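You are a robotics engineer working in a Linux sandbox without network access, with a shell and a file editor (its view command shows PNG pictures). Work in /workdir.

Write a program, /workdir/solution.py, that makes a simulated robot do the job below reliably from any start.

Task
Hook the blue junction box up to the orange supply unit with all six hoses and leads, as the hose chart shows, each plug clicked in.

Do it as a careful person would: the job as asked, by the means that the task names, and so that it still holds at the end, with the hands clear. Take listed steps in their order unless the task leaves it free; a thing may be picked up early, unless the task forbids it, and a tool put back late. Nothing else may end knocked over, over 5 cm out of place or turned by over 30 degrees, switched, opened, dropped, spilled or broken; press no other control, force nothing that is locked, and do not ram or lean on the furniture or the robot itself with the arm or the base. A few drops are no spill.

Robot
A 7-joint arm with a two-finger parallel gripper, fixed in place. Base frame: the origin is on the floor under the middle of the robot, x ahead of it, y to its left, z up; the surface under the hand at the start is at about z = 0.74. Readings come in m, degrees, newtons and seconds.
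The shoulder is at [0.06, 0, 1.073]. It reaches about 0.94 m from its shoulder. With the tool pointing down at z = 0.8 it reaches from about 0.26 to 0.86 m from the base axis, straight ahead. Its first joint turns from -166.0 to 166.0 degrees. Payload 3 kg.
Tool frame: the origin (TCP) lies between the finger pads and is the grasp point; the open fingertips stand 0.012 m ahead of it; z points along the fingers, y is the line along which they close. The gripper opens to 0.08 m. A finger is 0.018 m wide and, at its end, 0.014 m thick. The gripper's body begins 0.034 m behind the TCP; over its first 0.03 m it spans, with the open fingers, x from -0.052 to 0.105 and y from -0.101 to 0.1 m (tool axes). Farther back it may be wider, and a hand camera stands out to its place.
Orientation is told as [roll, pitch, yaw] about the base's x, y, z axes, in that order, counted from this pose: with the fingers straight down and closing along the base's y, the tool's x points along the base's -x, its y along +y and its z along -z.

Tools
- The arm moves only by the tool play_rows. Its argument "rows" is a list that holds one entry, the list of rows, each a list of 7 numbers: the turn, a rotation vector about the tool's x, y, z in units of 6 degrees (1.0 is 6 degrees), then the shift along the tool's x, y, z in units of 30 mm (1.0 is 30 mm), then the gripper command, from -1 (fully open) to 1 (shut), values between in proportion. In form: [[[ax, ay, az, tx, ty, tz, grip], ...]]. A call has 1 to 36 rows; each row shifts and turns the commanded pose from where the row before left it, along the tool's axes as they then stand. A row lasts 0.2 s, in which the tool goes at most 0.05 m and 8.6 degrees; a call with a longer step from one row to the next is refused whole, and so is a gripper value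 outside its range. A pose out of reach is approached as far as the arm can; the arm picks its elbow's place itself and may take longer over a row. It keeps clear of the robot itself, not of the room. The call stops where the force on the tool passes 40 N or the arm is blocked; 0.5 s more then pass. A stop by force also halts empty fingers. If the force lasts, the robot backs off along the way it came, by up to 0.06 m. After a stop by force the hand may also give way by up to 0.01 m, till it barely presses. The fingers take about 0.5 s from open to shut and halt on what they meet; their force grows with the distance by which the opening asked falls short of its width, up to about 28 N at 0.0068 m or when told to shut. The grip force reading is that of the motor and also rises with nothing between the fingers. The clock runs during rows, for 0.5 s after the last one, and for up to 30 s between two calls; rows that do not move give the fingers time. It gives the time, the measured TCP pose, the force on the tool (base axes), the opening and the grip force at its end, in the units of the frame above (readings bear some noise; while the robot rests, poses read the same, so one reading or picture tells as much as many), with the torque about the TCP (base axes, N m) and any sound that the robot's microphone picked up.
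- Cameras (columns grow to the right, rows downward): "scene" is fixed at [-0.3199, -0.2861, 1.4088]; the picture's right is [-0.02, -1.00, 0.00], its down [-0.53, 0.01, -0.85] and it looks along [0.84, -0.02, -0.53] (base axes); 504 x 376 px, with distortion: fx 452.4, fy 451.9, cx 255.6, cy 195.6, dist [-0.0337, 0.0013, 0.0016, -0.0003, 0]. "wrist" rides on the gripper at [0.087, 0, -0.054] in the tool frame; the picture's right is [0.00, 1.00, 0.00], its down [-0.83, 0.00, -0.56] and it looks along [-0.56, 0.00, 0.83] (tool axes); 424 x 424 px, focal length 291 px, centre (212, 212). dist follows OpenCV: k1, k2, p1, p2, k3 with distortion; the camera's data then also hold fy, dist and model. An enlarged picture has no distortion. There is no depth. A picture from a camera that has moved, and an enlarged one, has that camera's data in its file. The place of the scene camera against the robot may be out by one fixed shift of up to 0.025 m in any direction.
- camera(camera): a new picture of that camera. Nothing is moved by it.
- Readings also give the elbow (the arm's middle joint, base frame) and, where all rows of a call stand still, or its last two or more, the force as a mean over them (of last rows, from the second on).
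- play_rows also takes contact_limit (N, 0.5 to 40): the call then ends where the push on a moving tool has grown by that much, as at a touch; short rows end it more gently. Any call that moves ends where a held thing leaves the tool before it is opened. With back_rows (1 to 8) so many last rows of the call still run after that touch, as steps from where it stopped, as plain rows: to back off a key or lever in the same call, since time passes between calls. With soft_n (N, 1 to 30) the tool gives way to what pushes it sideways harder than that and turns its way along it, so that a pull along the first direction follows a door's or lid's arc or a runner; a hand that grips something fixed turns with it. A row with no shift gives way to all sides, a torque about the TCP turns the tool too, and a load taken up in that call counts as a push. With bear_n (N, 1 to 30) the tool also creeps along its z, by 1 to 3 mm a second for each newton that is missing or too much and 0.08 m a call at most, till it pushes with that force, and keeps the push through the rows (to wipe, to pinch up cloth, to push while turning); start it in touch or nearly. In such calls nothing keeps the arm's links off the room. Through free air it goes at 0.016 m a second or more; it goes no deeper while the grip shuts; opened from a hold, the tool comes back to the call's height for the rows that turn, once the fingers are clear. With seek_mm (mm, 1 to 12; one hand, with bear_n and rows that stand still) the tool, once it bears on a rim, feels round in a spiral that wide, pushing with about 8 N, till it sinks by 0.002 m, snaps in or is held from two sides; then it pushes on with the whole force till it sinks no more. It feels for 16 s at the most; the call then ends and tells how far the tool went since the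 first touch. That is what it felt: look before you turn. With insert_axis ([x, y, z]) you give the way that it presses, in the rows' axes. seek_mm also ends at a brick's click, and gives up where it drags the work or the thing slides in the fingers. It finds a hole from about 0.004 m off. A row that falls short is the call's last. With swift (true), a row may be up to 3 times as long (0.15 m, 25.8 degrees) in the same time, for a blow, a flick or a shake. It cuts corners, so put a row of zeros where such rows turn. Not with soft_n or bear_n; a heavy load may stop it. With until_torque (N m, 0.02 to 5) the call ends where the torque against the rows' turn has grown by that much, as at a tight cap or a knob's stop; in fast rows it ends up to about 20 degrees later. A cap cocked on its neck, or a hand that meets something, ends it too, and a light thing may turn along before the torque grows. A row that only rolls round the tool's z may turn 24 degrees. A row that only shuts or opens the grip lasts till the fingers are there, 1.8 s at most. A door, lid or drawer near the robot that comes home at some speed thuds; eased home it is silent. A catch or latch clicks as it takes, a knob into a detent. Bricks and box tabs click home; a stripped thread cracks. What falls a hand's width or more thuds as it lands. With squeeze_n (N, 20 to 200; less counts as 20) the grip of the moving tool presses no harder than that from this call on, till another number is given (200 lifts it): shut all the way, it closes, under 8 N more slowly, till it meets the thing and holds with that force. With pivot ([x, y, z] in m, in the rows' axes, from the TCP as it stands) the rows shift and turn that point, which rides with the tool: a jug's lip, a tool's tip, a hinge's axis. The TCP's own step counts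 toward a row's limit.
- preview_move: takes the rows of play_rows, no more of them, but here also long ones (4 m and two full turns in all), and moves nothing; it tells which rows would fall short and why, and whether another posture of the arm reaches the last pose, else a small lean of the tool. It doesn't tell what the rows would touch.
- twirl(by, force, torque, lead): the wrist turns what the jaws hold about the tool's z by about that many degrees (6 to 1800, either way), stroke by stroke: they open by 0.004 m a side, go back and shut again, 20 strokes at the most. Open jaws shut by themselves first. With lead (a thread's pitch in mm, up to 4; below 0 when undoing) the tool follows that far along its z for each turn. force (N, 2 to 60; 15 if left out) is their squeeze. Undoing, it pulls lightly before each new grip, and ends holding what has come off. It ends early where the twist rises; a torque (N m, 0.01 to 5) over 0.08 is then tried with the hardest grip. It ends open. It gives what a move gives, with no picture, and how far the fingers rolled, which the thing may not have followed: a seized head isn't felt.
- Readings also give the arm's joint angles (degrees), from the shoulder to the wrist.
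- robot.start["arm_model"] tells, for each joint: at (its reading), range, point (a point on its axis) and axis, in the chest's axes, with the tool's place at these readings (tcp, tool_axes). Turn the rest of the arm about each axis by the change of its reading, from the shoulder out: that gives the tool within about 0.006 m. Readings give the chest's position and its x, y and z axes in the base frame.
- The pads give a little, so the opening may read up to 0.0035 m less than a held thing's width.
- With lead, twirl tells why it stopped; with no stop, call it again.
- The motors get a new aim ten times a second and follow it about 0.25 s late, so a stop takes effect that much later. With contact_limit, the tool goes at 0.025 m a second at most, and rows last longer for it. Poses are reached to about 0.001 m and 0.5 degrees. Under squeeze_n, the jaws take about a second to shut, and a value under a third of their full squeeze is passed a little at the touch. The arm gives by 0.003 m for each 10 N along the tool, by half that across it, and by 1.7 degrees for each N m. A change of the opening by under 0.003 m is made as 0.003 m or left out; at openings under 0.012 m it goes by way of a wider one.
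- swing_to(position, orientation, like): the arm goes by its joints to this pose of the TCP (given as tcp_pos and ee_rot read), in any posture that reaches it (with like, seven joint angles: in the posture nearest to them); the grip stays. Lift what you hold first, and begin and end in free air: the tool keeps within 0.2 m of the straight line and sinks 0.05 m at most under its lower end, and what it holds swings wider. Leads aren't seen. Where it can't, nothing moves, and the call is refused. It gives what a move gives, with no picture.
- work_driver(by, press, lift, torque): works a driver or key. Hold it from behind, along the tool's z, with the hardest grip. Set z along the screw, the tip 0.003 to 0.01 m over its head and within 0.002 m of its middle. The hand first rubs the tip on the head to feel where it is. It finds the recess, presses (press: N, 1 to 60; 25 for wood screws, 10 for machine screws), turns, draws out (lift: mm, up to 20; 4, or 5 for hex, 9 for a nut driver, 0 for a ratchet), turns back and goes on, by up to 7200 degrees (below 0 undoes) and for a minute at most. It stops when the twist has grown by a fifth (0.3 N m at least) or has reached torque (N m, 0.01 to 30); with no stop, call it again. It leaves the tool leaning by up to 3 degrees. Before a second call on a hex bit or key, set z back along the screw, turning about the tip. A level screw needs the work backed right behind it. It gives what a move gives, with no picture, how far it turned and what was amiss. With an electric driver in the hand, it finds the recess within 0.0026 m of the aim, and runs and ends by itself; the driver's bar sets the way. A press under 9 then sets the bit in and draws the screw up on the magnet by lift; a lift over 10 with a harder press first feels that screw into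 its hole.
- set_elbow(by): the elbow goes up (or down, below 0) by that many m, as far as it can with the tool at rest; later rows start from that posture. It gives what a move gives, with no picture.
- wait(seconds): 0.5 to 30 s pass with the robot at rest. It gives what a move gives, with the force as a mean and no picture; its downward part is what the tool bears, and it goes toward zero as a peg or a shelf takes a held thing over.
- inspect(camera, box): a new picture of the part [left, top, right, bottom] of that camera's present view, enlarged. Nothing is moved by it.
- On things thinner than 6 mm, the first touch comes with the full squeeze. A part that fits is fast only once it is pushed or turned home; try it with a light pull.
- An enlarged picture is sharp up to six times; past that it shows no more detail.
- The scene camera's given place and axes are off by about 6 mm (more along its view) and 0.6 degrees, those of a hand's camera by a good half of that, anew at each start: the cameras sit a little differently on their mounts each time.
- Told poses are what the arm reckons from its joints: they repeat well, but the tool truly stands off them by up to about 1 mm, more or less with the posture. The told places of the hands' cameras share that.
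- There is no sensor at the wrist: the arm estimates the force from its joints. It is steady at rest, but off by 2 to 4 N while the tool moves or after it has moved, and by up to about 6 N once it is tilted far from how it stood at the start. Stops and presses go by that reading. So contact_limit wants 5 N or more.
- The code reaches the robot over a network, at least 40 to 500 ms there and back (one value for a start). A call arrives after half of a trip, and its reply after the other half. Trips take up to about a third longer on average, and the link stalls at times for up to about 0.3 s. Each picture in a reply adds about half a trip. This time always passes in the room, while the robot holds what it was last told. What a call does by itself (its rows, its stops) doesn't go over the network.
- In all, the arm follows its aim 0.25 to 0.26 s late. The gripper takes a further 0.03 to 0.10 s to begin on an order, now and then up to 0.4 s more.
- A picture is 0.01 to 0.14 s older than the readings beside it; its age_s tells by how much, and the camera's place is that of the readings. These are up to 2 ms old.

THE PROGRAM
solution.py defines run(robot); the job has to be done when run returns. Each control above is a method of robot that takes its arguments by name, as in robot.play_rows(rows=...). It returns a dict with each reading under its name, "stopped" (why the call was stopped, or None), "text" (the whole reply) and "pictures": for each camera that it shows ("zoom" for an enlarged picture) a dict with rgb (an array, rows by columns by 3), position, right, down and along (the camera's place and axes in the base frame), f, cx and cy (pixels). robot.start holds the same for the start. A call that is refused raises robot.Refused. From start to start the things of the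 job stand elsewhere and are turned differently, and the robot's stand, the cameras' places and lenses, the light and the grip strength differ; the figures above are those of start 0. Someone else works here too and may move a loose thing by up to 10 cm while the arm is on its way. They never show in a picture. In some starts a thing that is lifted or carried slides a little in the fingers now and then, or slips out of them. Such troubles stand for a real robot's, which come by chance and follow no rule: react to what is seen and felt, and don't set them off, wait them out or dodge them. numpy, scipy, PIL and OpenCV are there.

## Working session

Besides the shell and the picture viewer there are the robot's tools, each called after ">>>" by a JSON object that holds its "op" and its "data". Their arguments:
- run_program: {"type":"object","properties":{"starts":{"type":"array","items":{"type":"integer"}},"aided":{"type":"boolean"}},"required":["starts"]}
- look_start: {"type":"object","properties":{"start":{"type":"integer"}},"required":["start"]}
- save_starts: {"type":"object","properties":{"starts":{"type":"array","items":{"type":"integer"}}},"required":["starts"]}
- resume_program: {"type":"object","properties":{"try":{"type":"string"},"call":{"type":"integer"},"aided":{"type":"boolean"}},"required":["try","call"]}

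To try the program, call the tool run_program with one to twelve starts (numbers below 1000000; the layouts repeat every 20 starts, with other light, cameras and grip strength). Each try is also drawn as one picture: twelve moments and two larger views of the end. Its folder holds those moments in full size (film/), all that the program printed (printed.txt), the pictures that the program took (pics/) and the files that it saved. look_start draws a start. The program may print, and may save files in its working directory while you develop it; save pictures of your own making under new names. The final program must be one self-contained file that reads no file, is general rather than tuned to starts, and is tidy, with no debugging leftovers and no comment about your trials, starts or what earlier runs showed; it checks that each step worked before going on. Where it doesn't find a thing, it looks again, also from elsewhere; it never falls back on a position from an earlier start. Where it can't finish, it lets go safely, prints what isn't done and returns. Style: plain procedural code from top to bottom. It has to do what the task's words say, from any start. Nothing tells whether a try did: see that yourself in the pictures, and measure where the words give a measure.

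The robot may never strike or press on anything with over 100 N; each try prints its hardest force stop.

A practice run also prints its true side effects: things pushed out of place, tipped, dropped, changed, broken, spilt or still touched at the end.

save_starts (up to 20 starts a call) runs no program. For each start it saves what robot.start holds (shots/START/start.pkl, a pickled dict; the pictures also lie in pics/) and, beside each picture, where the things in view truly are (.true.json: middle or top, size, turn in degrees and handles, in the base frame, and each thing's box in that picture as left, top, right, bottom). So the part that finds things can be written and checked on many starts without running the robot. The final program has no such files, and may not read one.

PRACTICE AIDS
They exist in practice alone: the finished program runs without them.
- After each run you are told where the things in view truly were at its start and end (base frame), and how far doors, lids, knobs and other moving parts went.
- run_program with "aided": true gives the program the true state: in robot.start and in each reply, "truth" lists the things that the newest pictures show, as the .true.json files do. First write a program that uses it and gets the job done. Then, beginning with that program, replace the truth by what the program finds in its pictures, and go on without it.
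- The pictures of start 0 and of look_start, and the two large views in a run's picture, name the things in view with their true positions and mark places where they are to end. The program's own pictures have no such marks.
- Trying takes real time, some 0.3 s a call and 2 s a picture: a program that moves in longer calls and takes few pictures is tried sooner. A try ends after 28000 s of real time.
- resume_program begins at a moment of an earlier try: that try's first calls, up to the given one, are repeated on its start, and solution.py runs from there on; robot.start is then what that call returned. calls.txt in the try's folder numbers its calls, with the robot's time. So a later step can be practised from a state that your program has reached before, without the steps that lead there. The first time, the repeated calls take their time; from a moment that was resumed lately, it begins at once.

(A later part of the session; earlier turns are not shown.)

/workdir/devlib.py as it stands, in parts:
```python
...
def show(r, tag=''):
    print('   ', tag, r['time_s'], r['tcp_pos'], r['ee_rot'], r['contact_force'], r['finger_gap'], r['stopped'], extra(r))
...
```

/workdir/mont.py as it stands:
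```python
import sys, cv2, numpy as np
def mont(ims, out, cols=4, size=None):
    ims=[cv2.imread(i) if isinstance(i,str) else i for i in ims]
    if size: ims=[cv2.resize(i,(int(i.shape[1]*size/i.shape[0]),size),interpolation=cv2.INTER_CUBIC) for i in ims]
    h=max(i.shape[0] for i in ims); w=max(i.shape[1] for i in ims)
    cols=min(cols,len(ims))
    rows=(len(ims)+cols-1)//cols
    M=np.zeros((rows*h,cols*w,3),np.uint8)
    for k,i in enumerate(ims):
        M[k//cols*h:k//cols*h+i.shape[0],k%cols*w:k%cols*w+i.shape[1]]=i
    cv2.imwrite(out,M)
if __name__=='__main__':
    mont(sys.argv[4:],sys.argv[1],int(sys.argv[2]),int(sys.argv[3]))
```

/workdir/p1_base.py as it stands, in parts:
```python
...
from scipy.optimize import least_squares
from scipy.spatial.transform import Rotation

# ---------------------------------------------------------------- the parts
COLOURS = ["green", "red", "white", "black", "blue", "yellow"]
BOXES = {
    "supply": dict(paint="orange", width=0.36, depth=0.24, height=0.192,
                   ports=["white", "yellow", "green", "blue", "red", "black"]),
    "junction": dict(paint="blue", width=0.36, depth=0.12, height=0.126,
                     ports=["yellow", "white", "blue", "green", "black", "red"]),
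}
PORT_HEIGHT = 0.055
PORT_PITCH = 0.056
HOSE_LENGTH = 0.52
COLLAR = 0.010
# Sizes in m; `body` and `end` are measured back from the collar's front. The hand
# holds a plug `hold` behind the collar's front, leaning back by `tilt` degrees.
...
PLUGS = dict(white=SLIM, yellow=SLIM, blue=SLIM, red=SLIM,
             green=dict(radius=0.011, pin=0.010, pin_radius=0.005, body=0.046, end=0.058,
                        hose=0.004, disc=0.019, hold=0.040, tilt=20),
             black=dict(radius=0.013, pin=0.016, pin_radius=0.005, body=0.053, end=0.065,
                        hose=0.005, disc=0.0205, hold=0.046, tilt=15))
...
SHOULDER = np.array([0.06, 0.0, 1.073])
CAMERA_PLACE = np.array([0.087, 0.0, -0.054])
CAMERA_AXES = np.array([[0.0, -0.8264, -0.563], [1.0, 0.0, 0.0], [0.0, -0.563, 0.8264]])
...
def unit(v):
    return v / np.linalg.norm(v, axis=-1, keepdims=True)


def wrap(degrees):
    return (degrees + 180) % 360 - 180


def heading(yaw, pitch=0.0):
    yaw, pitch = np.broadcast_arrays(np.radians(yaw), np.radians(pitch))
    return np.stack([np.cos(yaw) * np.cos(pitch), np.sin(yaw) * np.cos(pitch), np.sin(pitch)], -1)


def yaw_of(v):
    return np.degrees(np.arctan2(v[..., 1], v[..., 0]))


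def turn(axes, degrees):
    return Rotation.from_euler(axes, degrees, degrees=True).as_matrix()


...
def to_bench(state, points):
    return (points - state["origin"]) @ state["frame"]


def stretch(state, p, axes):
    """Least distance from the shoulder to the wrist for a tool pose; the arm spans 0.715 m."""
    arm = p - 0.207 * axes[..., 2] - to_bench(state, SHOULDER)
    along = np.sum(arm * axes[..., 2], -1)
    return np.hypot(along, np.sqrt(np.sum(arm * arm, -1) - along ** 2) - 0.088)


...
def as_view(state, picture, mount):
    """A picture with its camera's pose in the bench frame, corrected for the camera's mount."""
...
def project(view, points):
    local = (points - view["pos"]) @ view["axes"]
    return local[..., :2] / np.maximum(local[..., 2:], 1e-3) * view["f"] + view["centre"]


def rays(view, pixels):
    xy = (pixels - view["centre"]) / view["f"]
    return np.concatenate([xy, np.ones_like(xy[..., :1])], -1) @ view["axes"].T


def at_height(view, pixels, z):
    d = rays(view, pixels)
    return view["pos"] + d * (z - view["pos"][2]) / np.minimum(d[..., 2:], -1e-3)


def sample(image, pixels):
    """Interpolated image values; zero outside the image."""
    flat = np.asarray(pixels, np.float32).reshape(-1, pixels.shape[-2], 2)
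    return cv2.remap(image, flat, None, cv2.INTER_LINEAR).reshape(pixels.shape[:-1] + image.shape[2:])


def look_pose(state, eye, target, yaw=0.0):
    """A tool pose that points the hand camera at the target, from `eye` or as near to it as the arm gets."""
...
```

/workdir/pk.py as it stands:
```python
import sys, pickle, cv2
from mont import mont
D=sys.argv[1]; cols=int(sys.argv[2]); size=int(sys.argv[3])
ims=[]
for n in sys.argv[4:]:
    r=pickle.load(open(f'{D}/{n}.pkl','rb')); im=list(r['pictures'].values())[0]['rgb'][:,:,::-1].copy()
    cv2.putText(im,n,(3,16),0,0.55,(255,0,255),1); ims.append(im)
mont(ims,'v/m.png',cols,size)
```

View /workdir/v/m.png

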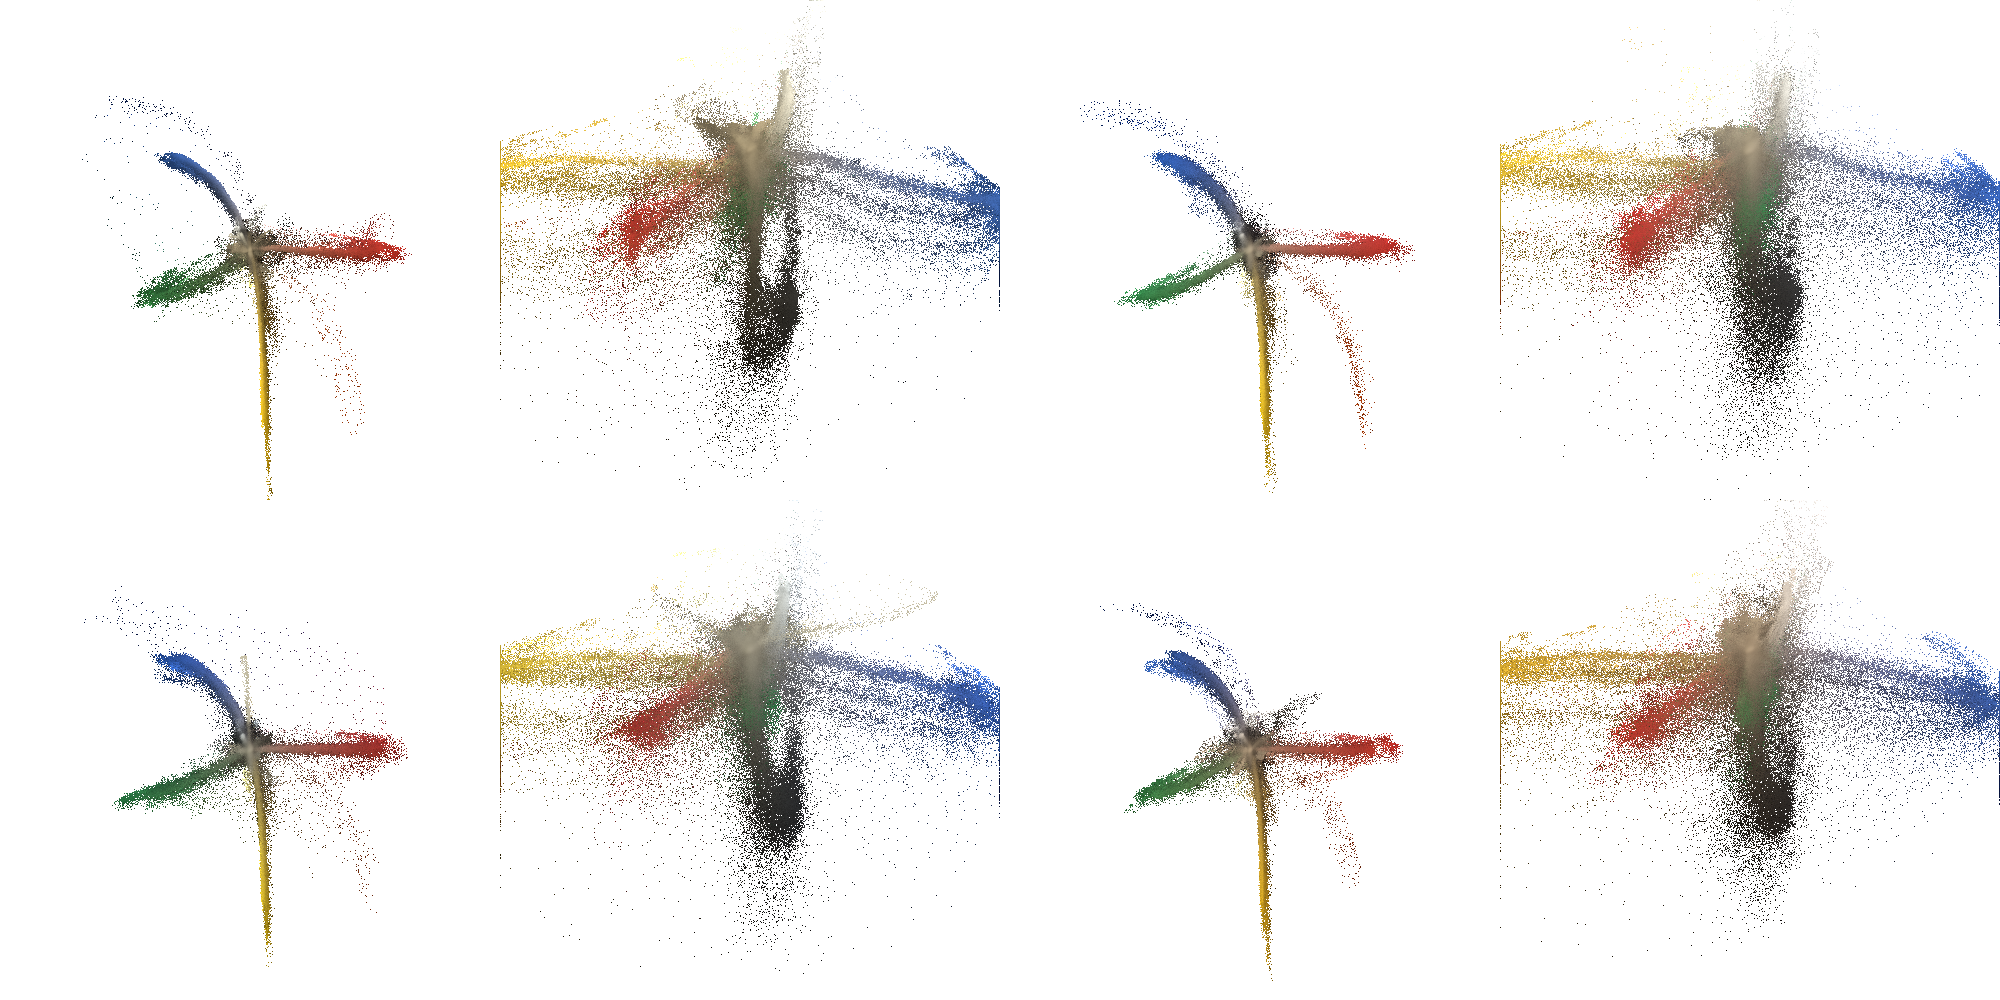

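```bash
cd /workdir; cat > p2_see.py <<'E'


# ---------------------------------------------------------------- seeing hoses and plugs

def ramp(value, low, high):
    return np.clip((value - low) / (high - low), 0, 1).astype(np.float32)


def on_table(points, margin=0.0):
    return (points[..., 0] > TABLE_EDGE + margin) & (abs(points[..., 1]) < TABLE_END - margin)


def with_classes(state, picture):
    """A view with, for each pixel, how much it looks like each hose, and whether it shows the table at all."""
    view = as_view(state, picture, state["mount"])
    size = len(view["rgb"])
    pixels = np.stack(np.meshgrid(np.arange(size), np.arange(size)), -1).astype(np.float32)
    ground = at_height(view, pixels, 0.0)
    hidden = np.zeros((size, size), np.uint8)
    for name, box in BOXES.items():
        x, y, yaw = state["boxes"][name]
        corners = np.array(list(itertools.product((0, box["depth"]), (-0.182, 0.182), (0, box["height"]))))
        corners = project(view, corners @ turn("z", yaw).T + [x, y, 0])
        cv2.fillConvexPoly(hidden, cv2.convexHull(corners.clip(-1e5, 1e5).astype(np.int32)), 1)
    hidden[(pixels[..., 1] > 0.685 * size) & (abs(pixels[..., 0] / size - 0.5) > 0.22)] = 1
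    clear = (hidden == 0) & (ground[..., 0] < 0.08)
    bare = (clear & on_table(ground, 0.008)).astype(np.float32)

    def smooth(weight, sigma):
        blur = [cv2.GaussianBlur(layer, (0, 0), sigma) for layer in (rgb * weight[..., None], weight)]
        return (blur[0] + 1e-4 * np.median(rgb[bare > 0], 0)) / (blur[1][..., None] + 1e-4)

    def against(background):
        ratio = np.log(rgb + 6) - np.log(background + 6)
        return ratio[..., 0] - ratio[..., 1], ratio[..., 2] - ratio[..., 1], ratio.mean(-1)

    rgb = cv2.GaussianBlur(view["rgb"].astype(np.float32), (0, 0), 0.7)
    filled = np.where(bare[..., None] > 0, rgb, smooth(bare, 12))
    red, blue, light = against(cv2.medianBlur(filled.astype(np.uint8), 71).astype(np.float32))
    plain = cv2.GaussianBlur(np.hypot(red, blue), (0, 0), 1.0) < 0.08
    red, blue, light = against(smooth(bare * plain * (abs(light + 0.05) < 0.25), 10))
    strength, hue = np.hypot(red, blue), np.degrees(np.arctan2(blue, red))
    grey = ramp(strength, 0.45, 0.3)
    layers = {colour: ramp(strength, 0.15 * full, 0.75 * full) * ramp(abs(wrap(hue - middle)), 32, 20)
              for colour, (middle, full) in HUES.items()}
    layers["white"] = ramp(0.5 * light + 1.5 * (blue - red / 2), 0.05, 0.28) * ramp(strength, 0.36, 0.26) * ramp(light, -0.35, -0.1) * bare
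    layers["black"] = ramp(light, -0.45, -0.95) * grey * bare
    view["classes"] = np.dstack([layers[colour] for colour in COLOURS]) * clear[..., None]
    view["clear"] = clear.astype(np.float32)
    return view
E
python3 - <<'E'
import re
s=open('/workdir/p1_base.py').read()
s=s.replace('''PORT_HEIGHT = 0.055
''','''TABLE_EDGE, TABLE_END = -0.35, 0.65
PORT_HEIGHT = 0.055
''').replace('''# Sizes in m;''','''# Direction and strength of each colour in log chroma, taken against the table.
HUES = dict(green=(-158, 0.8), red=(0, 0.95), blue=(125, 0.9), yellow=(-85, 1.3))
# Sizes in m;''')
open('/workdir/p1_base.py','w').write(s)
E
cat > build.sh <<'E'
#!/bin/bash
cd /workdir; cat p1_base.py p2_see.py p3_plan.py p4_act.py > sol.py 2>/dev/null; true
E
chmod +x build.sh; ./build.sh
cat > dv.py <<'E'
import pickle,cv2,numpy as np,json,time
from sol import *
from mont import mont
np.set_printoptions(precision=4,suppress=True,linewidth=160)
PAL=np.array([[0,200,0],[0,0,255],[255,255,255],[200,0,200],[255,80,0],[0,220,255]],float)
def paint(cl): return (cl@PAL).clip(0,255).astype(np.uint8)
def load(s,run='010'):
    d=pickle.load(open(f'runs/{run}_start{s}/survey.pkl','rb')); return d['state'],d['pics']
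E
python3 - <<'E'
import sys; sys.path.insert(0,'/workdir')
from dv import *
ims=[]
for s,k in ((20,0),(3,2),(5,2),(9,0),(15,0),(15,3)):
    st,pics=load(s); t=time.time(); v=with_classes(st,pics[k]); print(time.time()-t)
    im=paint(v['classes']); im[v['clear']==0]=60
    ims+= [v['rgb'][:,:,::-1],im]
mont(ims,'v/m.png',4,480)
E
```

```text
0.10239696502685547
0.09332513809204102
0.09259176254272461
0.0915677547454834
0.09089398384094238
0.08746695518493652
```

View /workdir/v/m.png

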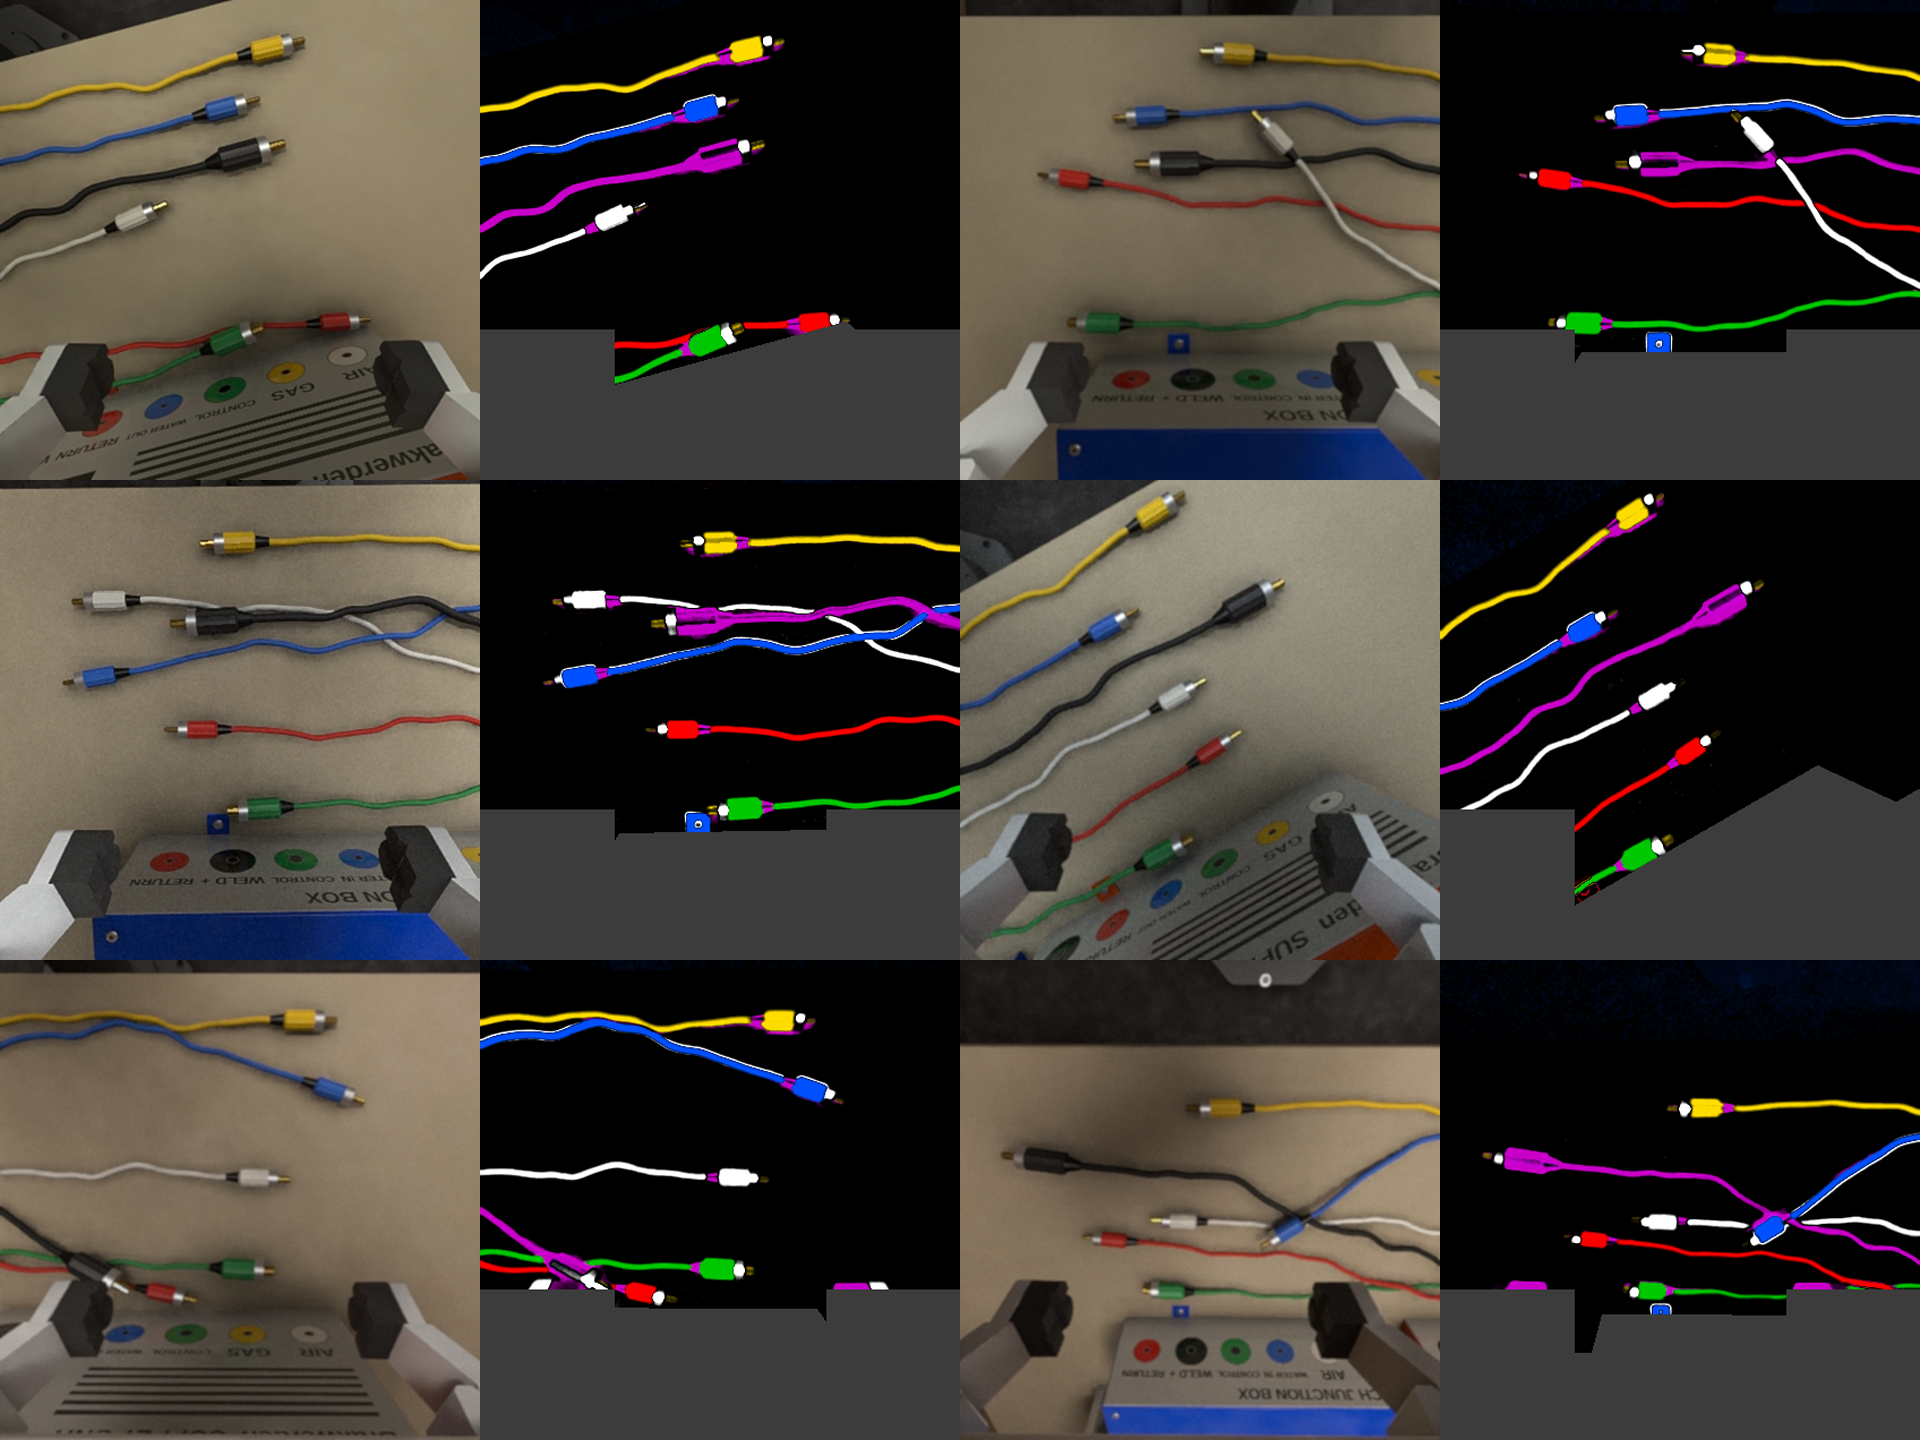

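```bash
cd /workdir; python3 - <<'E'
from dv import *
for s in (27,3):
    st,pics=load(s)
    print(s,to_bench(st,SHOULDER))
    stations = [([-0.15, y, 0.34], [-0.12, y, 0]) for y in (0.27,0,-0.27)]+[([-0.37, y, 0.32], [-0.19, y, 0]) for y in (-.27,0,.27)]
    for p,(e,t) in zip(pics,stations):
        v=as_view(st,p,st['mount']); P,A=look_pose(st,np.array(e),np.array(t)); print(v['pos'],v['axes'][:,2],'|',P+A@CAMERA_PLACE,(A@CAMERA_AXES)[:,2],stretch(st,P,A))
E
cat runs/010_start27/calls.txt | cut -c1-260 | tail -18; ls runs/010_start27
```

```text
27 [-0.6552 -0.2509  0.3343]
[-0.2672  0.2164  0.2594] [ 0.7795 -0.0926 -0.6196] | [-0.15  0.27  0.34] [ 0.0879 -0.     -0.9961] 0.6536608269430214
[-0.1506  0.0024  0.3436] [ 0.0856  0.0031 -0.9963] | [-0.15  0.    0.34] [ 0.0879 -0.     -0.9961] 0.6385944132333591
[-0.1502 -0.2677  0.343 ] [ 0.0856  0.003  -0.9963] | [-0.15 -0.27  0.34] [ 0.0879 -0.     -0.9961] 0.5959453476799488
[-0.3716 -0.2667  0.323 ] [ 0.4863 -0.0023 -0.8738] | [-0.37 -0.27  0.32] [ 0.4902 -0.     -0.8715] 0.32832832604718026
[-0.3716  0.003   0.3235] [ 0.486  -0.0019 -0.874 ] | [-0.37  0.    0.32] [ 0.4902 -0.     -0.8715] 0.3962268757468003
[-0.3724  0.2734  0.3239] [ 0.486  -0.0019 -0.874 ] | [-0.37  0.27  0.32] [ 0.4902 -0.     -0.8715] 0.5759585227300325
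3 [-0.6553 -0.1005  0.3334]
[-0.1514  0.2679  0.3428] [ 0.0864  0.0021 -0.9963] | [-0.15  0.27  0.34] [ 0.0879 -0.     -0.9961] 0.6868318673399703
[-0.1515 -0.0026  0.3429] [ 0.0849  0.0014 -0.9964] | [-0.15  0.    0.34] [ 0.0879 -0.     -0.9961] 0.6029776375755775
[-0.1518 -0.2724  0.3437] [ 0.0845  0.0012 -0.9964] | [-0.15 -0.27  0.34] [ 0.0879 -0.     -0.9961] 0.6157807015761754
[-0.3713 -0.2726  0.323 ] [ 0.4821 -0.0008 -0.8761] | [-0.37 -0.27  0.32] [ 0.4902 -0.     -0.8715] 0.3606277144418226
[-0.3723 -0.0022  0.3221] [ 0.4876  0.0013 -0.873 ] | [-0.37  0.    0.32] [ 0.4902 -0.     -0.8715] 0.3399311307941088
[-0.3724  0.2682  0.3216] [ 0.4873  0.0012 -0.8733] | [-0.37  0.27  0.32] [ 0.4902 -0.     -0.8715] 0.4670787193984535
12 19.9 s camera
13 22.8 s play_rows
14 23.2 s camera
15 24.7 s play_rows
16 25.1 s camera
17 27.3 s play_rows
18 28.4 s play_rows
19 28.7 s camera
20 31.6 s play_rows
21 32.0 s camera
22 34.9 s play_rows
23 35.2 s camera
24 37.7 s play_rows
25 38.1 s camera
26 41.0 s play_rows
27 41.4 s camera
28 45.7 s play_rows
29 46.1 s camera
calls.txt
film
film.png
pics
printed.txt
solution.py
survey.pkl
```

```bash
cd /workdir; cat > p2_see.py <<'E'


# ---------------------------------------------------------------- seeing hoses and plugs

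def ramp(value, low, high):
    return np.clip((value - low) / (high - low), 0, 1).astype(np.float32)


def on_table(points, margin=0.0):
    return (points[..., 0] > TABLE_EDGE + margin) & (abs(points[..., 1]) < TABLE_END - margin)


def corners(*spans):
    return np.array(list(itertools.product(*spans)), float)


def hidden_pixels(state, view):
    """Where a picture shows the boxes, their feet or the open fingers."""
    hand = dict(view, pos=CAMERA_PLACE + CAMERA_AXES @ state["mount"][:3],
                axes=CAMERA_AXES @ Rotation.from_rotvec(state["mount"][3:]).as_matrix())
    outlines = [project(hand, corners((-0.013, 0.012), (side * 0.037, side * 0.07), (-0.04, 0.015))) for side in (-1, 1)]
    for name, box in BOXES.items():
        x, y, yaw = state["boxes"][name]
        solid = corners((0, box["depth"]), (-0.182, 0.182), (0, box["height"]))
        outlines.append(project(view, solid @ turn("z", yaw).T + [x, y, 0]))
    hidden = np.zeros(view["rgb"].shape[:2], np.uint8)
    for outline in outlines:
        cv2.fillConvexPoly(hidden, cv2.convexHull(outline.clip(-1e5, 1e5).astype(np.int32)), 1)
    return hidden > 0


def with_classes(state, picture):
    """A view that tells for each pixel how much it looks like each hose, and whether it is in the clear."""
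    def smooth(weight, sigma):
        total, share = (cv2.GaussianBlur(layer, (0, 0), sigma) for layer in (rgb * weight[..., None], weight))
        return (total + 1e-4 * typical) / (share[..., None] + 1e-4)

    def against(background):
        ratio = np.log(rgb + 6) - np.log(background + 6)
        return ratio[..., 0] - ratio[..., 1], ratio[..., 2] - ratio[..., 1], ratio.mean(-1)

    view = as_view(state, picture, state["mount"])
    rgb = cv2.GaussianBlur(view["rgb"].astype(np.float32), (0, 0), 0.7)
    ground = at_height(view, np.indices(rgb.shape[1::-1]).T.astype(float), 0.0)
    clear = ~hidden_pixels(state, view) & (ground[..., 0] < 0.08)
    bare = (clear & on_table(ground, 0.006)).astype(np.float32)
    typical = np.median(rgb[bare > 0] if bare.any() else rgb[0], 0)
    filled = np.where(bare[..., None] > 0, rgb, smooth(bare, 12))
    red, blue, light = against(cv2.medianBlur(filled.astype(np.uint8), 71).astype(np.float32))
    plain = (cv2.GaussianBlur(np.hypot(red, blue), (0, 0), 1.0) < 0.08) & (abs(light + 0.05) < 0.25)
    red, blue, light = against(smooth(bare * plain, 10))
    strength, hue = np.hypot(red, blue), np.degrees(np.arctan2(blue, red))
    layers = {colour: ramp(strength, 0.15 * full, 0.75 * full) * ramp(abs(wrap(hue - middle)), 32, 20)
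              * np.maximum(bare, ramp(light, -0.9, -0.7)) for colour, (middle, full) in HUES.items()}
    layers["white"] = (ramp(0.5 * light + 1.5 * (blue - red / 2), 0.05, 0.28) * ramp(strength, 0.36, 0.26) * bare
                       * ramp(light, -0.35, -0.1) * ramp(cv2.dilate(layers["blue"], np.ones((5, 5))), 0.8, 0.4))
    layers["black"] = cv2.morphologyEx(ramp(light, -0.45, -0.95) * ramp(strength, 0.45, 0.3) * bare,
                                       cv2.MORPH_CLOSE, np.ones((4, 4)), anchor=(-1, -1)) * 0 + cv2.morphologyEx(ramp(light, -0.45, -0.95) * ramp(strength, 0.45, 0.3) * bare,
                                       cv2.MORPH_CLOSE, cv2.getStructuringElement(cv2.MORPH_ELLIPSE, (5, 5)))
    view["classes"] = {colour: layers[colour] * clear for colour in COLOURS}
    view["clear"] = clear.astype(np.float32)
    return view


def hose_points(views, colour):
    """Points along the middle of all that has this colour, as rows of x, y, z and half width."""
    heights = np.arange(0.004, 0.09, 0.002)
    votes = []
    for view in views:
        other = np.max([layer for name, layer in view["classes"].items() if name != colour], 0)
        votes.append(cv2.GaussianBlur(view["classes"][colour] - 0.35 * view["clear"] * (1 - other), (0, 0), 2.2))
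    found = [np.zeros((0, 4))]
    for k, view in enumerate(views):
        inset = cv2.distanceTransform((view["classes"][colour] > 0.45).astype(np.uint8), cv2.DIST_L2, 5)
        crest = cv2.GaussianBlur(inset, (0, 0), 1.0)
        ridge = (crest >= cv2.dilate(crest, np.ones((1, 5)))) | (crest >= cv2.dilate(crest, np.ones((5, 1))))
        pixels = np.argwhere(ridge & (inset > 1.5) & (crest > 0.8 * cv2.dilate(crest, np.ones((5, 5)))))[::2, ::-1]
        if len(pixels):
            lines = np.stack([at_height(view, pixels, z) for z in heights], 1)
            agreement = sum(sample(votes[j], project(other, lines)) for j, other in enumerate(views) if j != k)
            near = np.exp(-cdist(pixels, pixels, "sqeuclidean") / 50)
            best = (near @ agreement / near.sum(1)[:, None] - 4 * heights).argmax(1)
            points = lines[np.arange(len(pixels)), best]
            scale = (points - view["pos"]) @ view["axes"][:, 2] / view["f"][0]
            found.append(np.column_stack([points, (inset[pixels[:, 1], pixels[:, 0]] - 0.3) * scale]))
    points = np.concatenate(found)
    feet = (points[:, 0] > -0.025) & (abs(points[:, 1] - FEET.get(colour, np.inf)) < 0.016)
    return points[on_table(points, -0.04) & (points[:, 3] > 0.0018) & ~feet]


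def plug_point(pose, back):
    """Points on a plug's axis, `back` behind the front of its collar."""
    return pose[:3] - np.multiply.outer(back, heading(pose[3], pose[4]))


def plug_pixels(views, colour, pose, margin):
    """The rays through the pixels round a plug, with what these pixels show."""
    size, parts = PLUGS[colour], []
    ends = plug_point(pose, np.array([-size["pin"] + size["radius"], size["end"] - 0.004]))
    for view in views:
        depth = (ends.mean(0) - view["pos"]) @ view["axes"][:, 2]
        mask = np.zeros(view["clear"].shape, np.uint8)
        if depth > 0.04:
            width = 2 * (size["radius"] + margin) * view["f"][0] / depth
            cv2.line(mask, *map(tuple, project(view, ends).clip(-1e4, 1e4).astype(int).tolist()), 1, int(width))
        rows, columns = np.nonzero(mask * view["clear"])
        keep = (rows + columns) % 2 == 0
        rows, columns = rows[keep], columns[keep]
        layers = [view["classes"][name][rows, columns] for name in (colour, "white" if colour == "black" else "black")]
        others = np.max([view["classes"][name][rows, columns] * (name != colour) for name in HUES], 0)
        parts.append(np.column_stack([np.tile(view["pos"], (len(rows), 1)), unit(rays(view, np.column_stack([columns, rows]))),
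                                      np.full(len(rows), 0.6 * depth / view["f"][0]), *layers, 1 - 0.7 * others]))
    return np.concatenate(parts).T.astype(np.float32)


def draw_plug(colour, pose, pixels):
    """What the pixels would show of a plug at this pose: its own colour, and that of its contrasting part."""
    size, axis = PLUGS[colour], heading(pose[3], pose[4]).astype(np.float32)
    start, way, blur = pixels[:3] - pose[:3, None].astype(np.float32), pixels[3:6], pixels[6]
    start_along, way_along = axis @ start, axis @ way
    slant = np.maximum(1 - way_along ** 2, 1e-4)
    meet = (start_along * way_along - np.sum(start * way, 0)) / slant
    back = -(start_along + meet * way_along)
    off = np.sqrt(np.maximum(np.sum((start + meet * way) ** 2, 0) - back ** 2, 0))
    slant = np.sqrt(slant)
    stops = [-size["pin"], 0, COLLAR, size["body"], size["end"], 1]
    radii = [size["pin_radius"], size["radius"], size["radius"], (size["radius"] + size["hose"]) / 2, size["hose"]]
    covers = []
    for first, last, radius in zip(stops, stops[1:], radii):
        chord = np.sqrt(np.maximum(radius ** 2 - off ** 2, 0)) * abs(way_along)
        covers.append(expit((radius - off) / blur) * (expit(((back - first) * slant + chord) / blur)
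                                                      - expit(((back - last) * slant - chord) / blur)))
    looks = np.array(LOOKS.get(colour, LOOKS["other"]), np.float32).T[..., None]
    from_behind, from_ahead = np.zeros((2, 2, len(off)), np.float32)
    for k in range(5):
        from_behind += covers[k] * (looks[k] - from_behind)
        from_ahead += covers[4 - k] * (looks[4 - k] - from_ahead)
    return np.where(way_along > 0, from_behind, from_ahead)


def plug_match(colour, pose, pixels):
    """From 0 to about 1: how well the pixels show a plug at this pose."""
    drawn, seen, weight = draw_plug(colour, pose, pixels), pixels[7:9], pixels[9] ** 2
    shape = 1 - np.sum(weight * (drawn[0] - seen[0]) ** 2) / (np.sum(weight * drawn[0] ** 2) + 10)
    return (shape - 10 / (np.sum(weight * drawn[0] ** 2) + 10)) * 0.8 + 0.2 * np.sum(drawn[1] * seen[1]) / (np.sum(drawn[1] ** 2) + 5)


def fit_plug(views, colour, pose, trust=0.3):
    """Fits a plug's pose to the pictures. `trust` weighs the height and pitch that it starts from."""
    def posed(x):
        return np.append(x[:3] + 0.03 * heading(x[3], x[4]), x[3:])

    def misses(x):
        errors = (draw_plug(colour, posed(x), pixels) - pixels[7:9]) * pixels[9] * [[1], [0.5]]
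        return np.append(errors, trust * (x - guess)[[2, 4]] / [0.001, 3])

    x = guess = np.append(plug_point(pose, 0.03), pose[3:])
    steps = np.diag([0.0003, 0.0003, 0.0003, 1, 1])
    for margin in (0.008, 0.004):
        pixels = plug_pixels(views, colour, posed(x), margin)
        for _ in range(5):
            errors = misses(x)
            slopes = np.column_stack([misses(x + step) - errors for step in steps])
            change = np.linalg.solve(slopes.T @ slopes + 1e-3 * np.eye(5), -slopes.T @ errors)
            x = x + steps @ change / max(1, abs(change).max() / 10)
            if abs(change).max() < 0.3:
                break
    return posed(x), plug_match(colour, posed(x), pixels)


def find_plugs(views, colour, points):
    """The poses of the plugs of this colour that lie about, the best match first."""
    size = PLUGS[colour]
    thick = points[(points[:, 3] > 0.68 * size["radius"]) & (points[:, 2] < 0.048)]
    plugs = []
    for _ in range(5):
        if len(thick) < 2:
            break
        near = cdist(thick[:, :3], thick[:, :3]) < 0.014
        middle = np.median(thick[near[(near @ thick[:, 3]).argmax()], :3], 0)
        thick = thick[np.linalg.norm(thick[:, :2] - middle[:2], axis=1) > 0.022]
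        guesses = [np.append(middle + (size["body"] + COLLAR) / 2 * heading(yaw), [yaw, 0]) for yaw in range(0, 360, 15)]
        pixels = plug_pixels(views, colour, guesses[0], 0.035)[:, ::3]
        pose, match = fit_plug(views, colour, max(guesses, key=lambda guess: plug_match(colour, guess, pixels)))
        if all(np.linalg.norm(plug_point(pose, 0.025) - plug_point(other, 0.025)) > 0.015 for _, other in plugs):
            plugs.append((match, pose))
    return sorted(plugs, key=lambda plug: -plug[0])
E
python3 - <<'E'
s=open('/workdir/p2_see.py').read()
a=s.index('    layers["black"] = cv2.morphologyEx'); b=s.index('    view["classes"] = {')
s=s[:a]+'''    layers["black"] = cv2.morphologyEx(ramp(light, -0.45, -0.95) * ramp(strength, 0.45, 0.3) * bare,
                                       cv2.MORPH_CLOSE, cv2.getStructuringElement(cv2.MORPH_ELLIPSE, (5, 5)))
'''+s[b:]
open('/workdir/p2_see.py','w').write(s)
s=open('/workdir/p1_base.py').read()
s=s.replace('''from scipy.spatial.transform import Rotation
''','''from scipy.spatial.distance import cdist
from scipy.spatial.transform import Rotation
from scipy.special import expit
''').replace('''# Sizes in m;''','''# How much pin, collar, body, sleeve and hose show of a plug's own colour, and of black (white on a black plug).
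LOOKS = dict(other=[(0, 0, 1, 0, 1), (0, 0, 0, 0.9, 0)],
             yellow=[(0.4, 0, 1, 0, 1), (0, 0, 0, 0.9, 0)],
             white=[(0.2, 0.6, 1, 0, 1), (0, 0, 0, 0.9, 0)],
             black=[(0.2, 0.2, 0.9, 1, 1), (0, 0.6, 0, 0, 0)])
FEET = dict(blue=-0.26)
# Sizes in m;''')
open('/workdir/p1_base.py','w').write(s)
E
./build.sh
cat >> dv.py <<'E'
def truth(s,st):
    import glob
    out=[]
    for f in sorted(glob.glob(f'shots/{s%20}/pics/*.true.json')):
        for t in json.load(open(f))['things']:
            if t['name'].endswith('plug'):
                p=to_bench(st,np.array(t['centre']))
                if all(np.linalg.norm(p-q[1])>0.003 for q in out): out.append((t['name'].split()[0],p,t['yaw']+90-yaw_of(st['frame'][:,0]),t['tilt']))
    return out
SC=1400
def top_px(p): return np.stack([(0.55-p[...,1])*SC,(0.03-p[...,0])*SC],-1)
def topview(cloud,plugs=None,byz=False):
    im=np.full((int(0.42*SC),int(1.1*SC),3),70,np.uint8)
    for x in (0,-0.35): cv2.line(im,(0,int((0.03-x)*SC)),(5000,int((0.03-x)*SC)),(0,0,0),1)
    for k,c in enumerate(COLOURS):
        for p in cloud[c]:
            col=PAL[k] if not byz else cv2.applyColorMap(np.uint8([[min(255,p[2]*255/0.06)]]),cv2.COLORMAP_JET)[0,0]
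            cv2.circle(im,tuple(top_px(p).astype(int).tolist()),1,tuple(float(v) for v in col),-1)
    for c,pose,txt in plugs or []:
        z=PLUGS[c]; l=heading(pose[3]+90)*z['radius']; a,b=plug_point(pose,0.0),plug_point(pose,z['body'])
        cv2.polylines(im,[top_px(np.array([a+l,b+l,b-l,a-l,plug_point(pose,-z['pin'])])).astype(np.int32)],True,tuple(PAL[COLOURS.index(c)]),1)
        cv2.putText(im,txt,tuple(top_px(a).astype(int).tolist()),0,0.45,(255,255,0),1)
    return im
E
cat > e1.py <<'E'
from dv import *
import sys
ims=[]
for s in map(int,sys.argv[1:]):
    st,pics=load(s); t=time.time(); views=[with_classes(st,p) for p in pics]; t1=time.time()
    cloud={c:hose_points(views,c) for c in COLOURS}; t2=time.time()
    T=truth(s,st); pl=[]
    for c in COLOURS:
        for m,pose in find_plugs(views,c,cloud[c]):
            pl.append((c,pose,'%.2f'%m))
            tt=[q for q in T if q[0]==c and np.linalg.norm(q[1]-plug_point(pose,0.02))<0.03]
            e=''
            if tt:
                d=pose[:3]-tt[0][1]; e='along %.1f lat %.1f dz %.1f dyaw %.1f truth pitch %d'%(1000*d@heading(pose[3],pose[4]),1000*d@heading(pose[3]+90),1000*(plug_point(pose,.02)[2]-tt[0][1][2]),(pose[3]-tt[0][2]+90)%180-90,tt[0][3]-90)
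            print(s,c,'%.2f'%m,pose,e)
    print('time',t1-t,t2-t1,time.time()-t2)
    ims+=[topview(cloud,pl),topview(cloud,None,True)]
mont(ims,'v/m.png',1 if len(ims)==2 else 2, None if len(ims)==2 else 380)
E
python3 e1.py 15
```

```text
15 green 0.87 [ -0.0603  -0.3326   0.0108 266.1339   1.3315] along 23.7 lat 0.3 dz -0.8 dyaw 0.2 truth pitch 0
15 green 0.87 [-0.0476  0.2984  0.0139 88.4784  4.7093] along 24.5 lat 0.9 dz 1.1 dyaw 1.5 truth pitch 0
15 red 0.85 [ -0.1408  -0.3944   0.0095 263.4322   1.1714] along 19.7 lat 0.4 dz -0.0 dyaw 0.5 truth pitch 0
15 red 0.84 [-0.0199  0.2154  0.0154 84.9194 12.3944] along 21.0 lat 1.2 dz 1.0 dyaw 2.0 truth pitch 2
15 white 0.82 [ -0.1665  -0.3132   0.0135 267.8457   3.2484] along 21.7 lat -0.8 dz 3.3 dyaw -0.1 truth pitch 0
15 white 0.81 [-0.1424  0.3114  0.013  90.1174  3.8934] along 21.4 lat 1.0 dz 2.5 dyaw 2.2 truth pitch 0
15 black 0.78 [ -0.2421  -0.4551   0.0083 261.7717  -0.4253] 
15 black 0.76 [-0.0344  0.1499  0.0199 67.3252 12.9157] 
15 black 0.53 [-0.2317 -0.3823  0.0057 81.7968 -5.7171] 
15 blue 0.89 [ -0.147   -0.1886   0.0214 307.5283   1.7632] along 19.7 lat -0.2 dz -1.3 dyaw -5.4 truth pitch 1
15 blue 0.89 [-0.2217  0.3838  0.009  71.2166  1.1919] along 19.6 lat -0.3 dz -0.5 dyaw 0.3 truth pitch 0
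15 yellow 0.88 [-0.2952  0.3535  0.01   88.9562  4.2644] along 20.1 lat -0.7 dz -0.5 dyaw 0.0 truth pitch 0
15 yellow 0.84 [ -0.2926  -0.2698   0.0099 269.5584   2.0407] along 21.1 lat 0.4 dz 0.1 dyaw -0.4 truth pitch 0
time 0.5581948757171631 0.18949174880981445 0.8541102409362793
```

View /workdir/v/m.png

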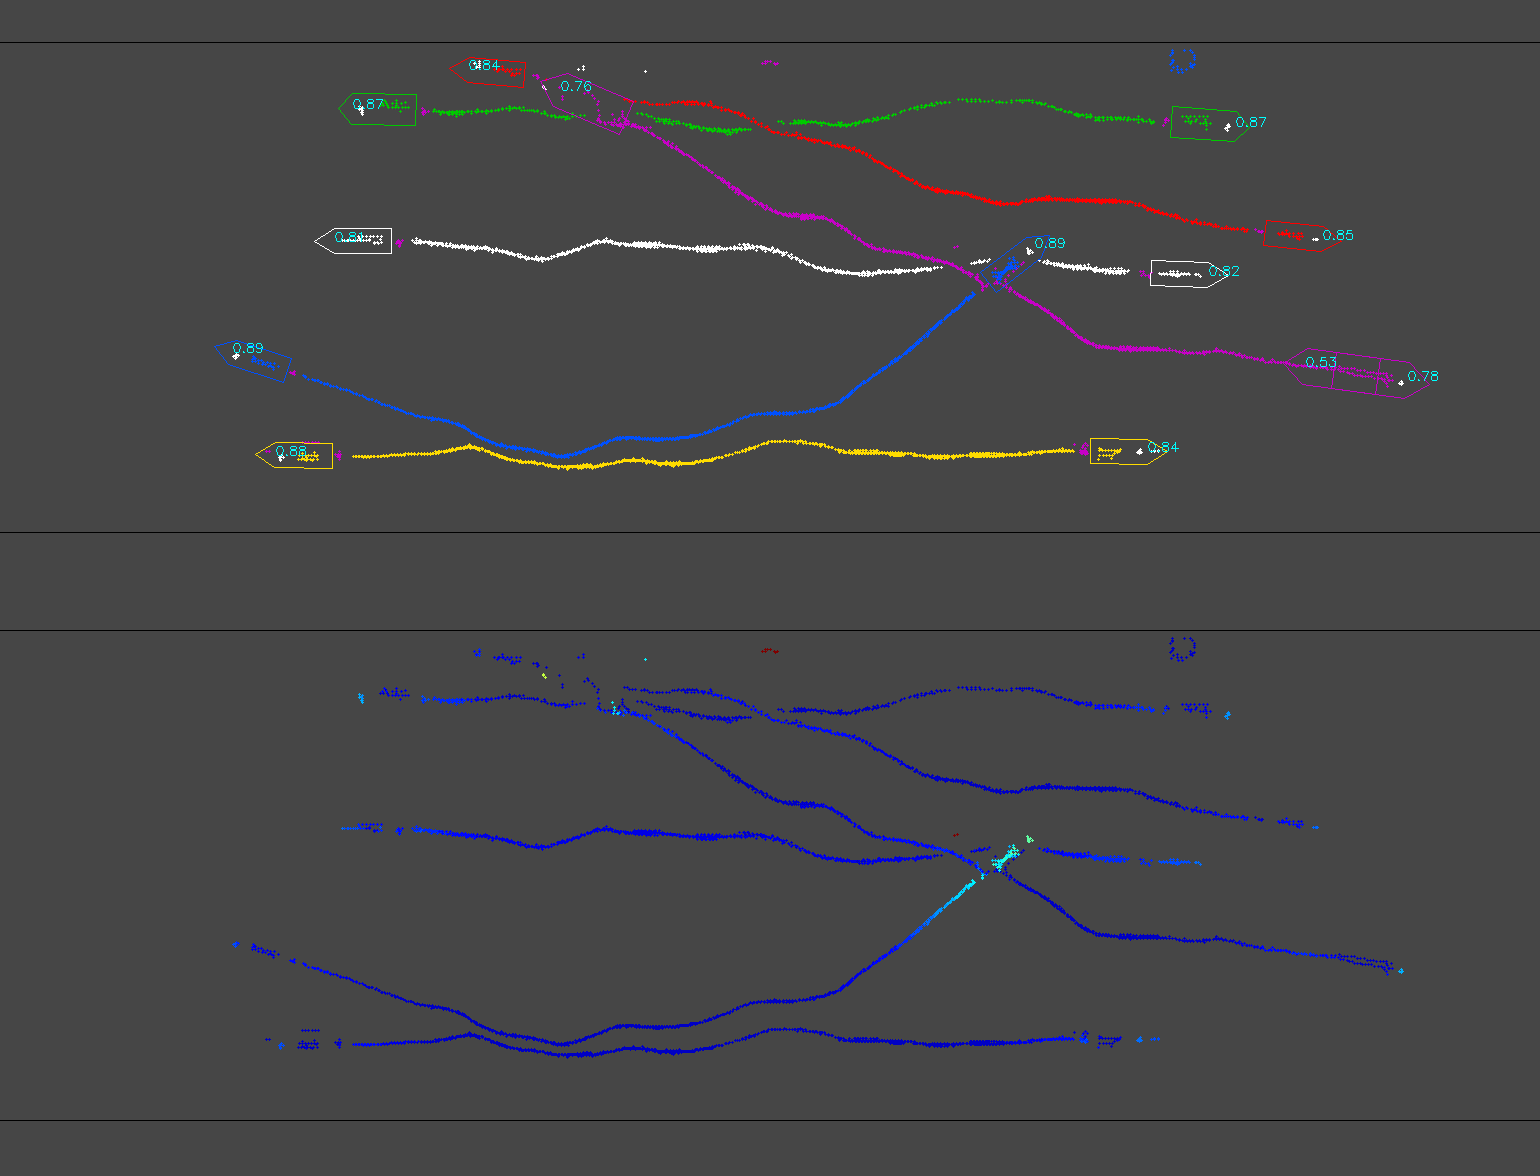

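```bash
cd /workdir; ls runs/007_start6/*.pkl runs/006_start6/*.pkl runs/008_start14/*.pkl | xargs -n1 basename | tr '\n' ' '; python3 pk.py runs/007_start6 4 480 $(ls runs/007_start6/a*.pkl | xargs -n1 basename | sed 's/.pkl//' | head -8)
```

```text
a0.pkl a1.pkl a10.pkl a2.pkl a3.pkl a4.pkl a5.pkl a6.pkl a7.pkl a8.pkl a9.pkl a0.pkl a1.pkl a2.pkl a3.pkl a4.pkl a5.pkl a6.pkl a7.pkl a8.pkl a9.pkl ls: cannot access 'runs/007_start6/*.pkl': No such file or directory
ls: cannot access 'runs/007_start6/a*.pkl': No such file or directory
basename: missing operand
Try 'basename --help' for more information.
Traceback (most recent call last):
  File "/workdir/pk.py", line 8, in <module>
    mont(ims,'v/m.png',cols,size)
    ~~~~^^^^^^^^^^^^^^^^^^^^^^^^^
  File "/workdir/mont.py", line 5, in mont
    h=max(i.shape[0] for i in ims); w=max(i.shape[1] for i in ims)
ValueError: max() iterable argument is empty
```

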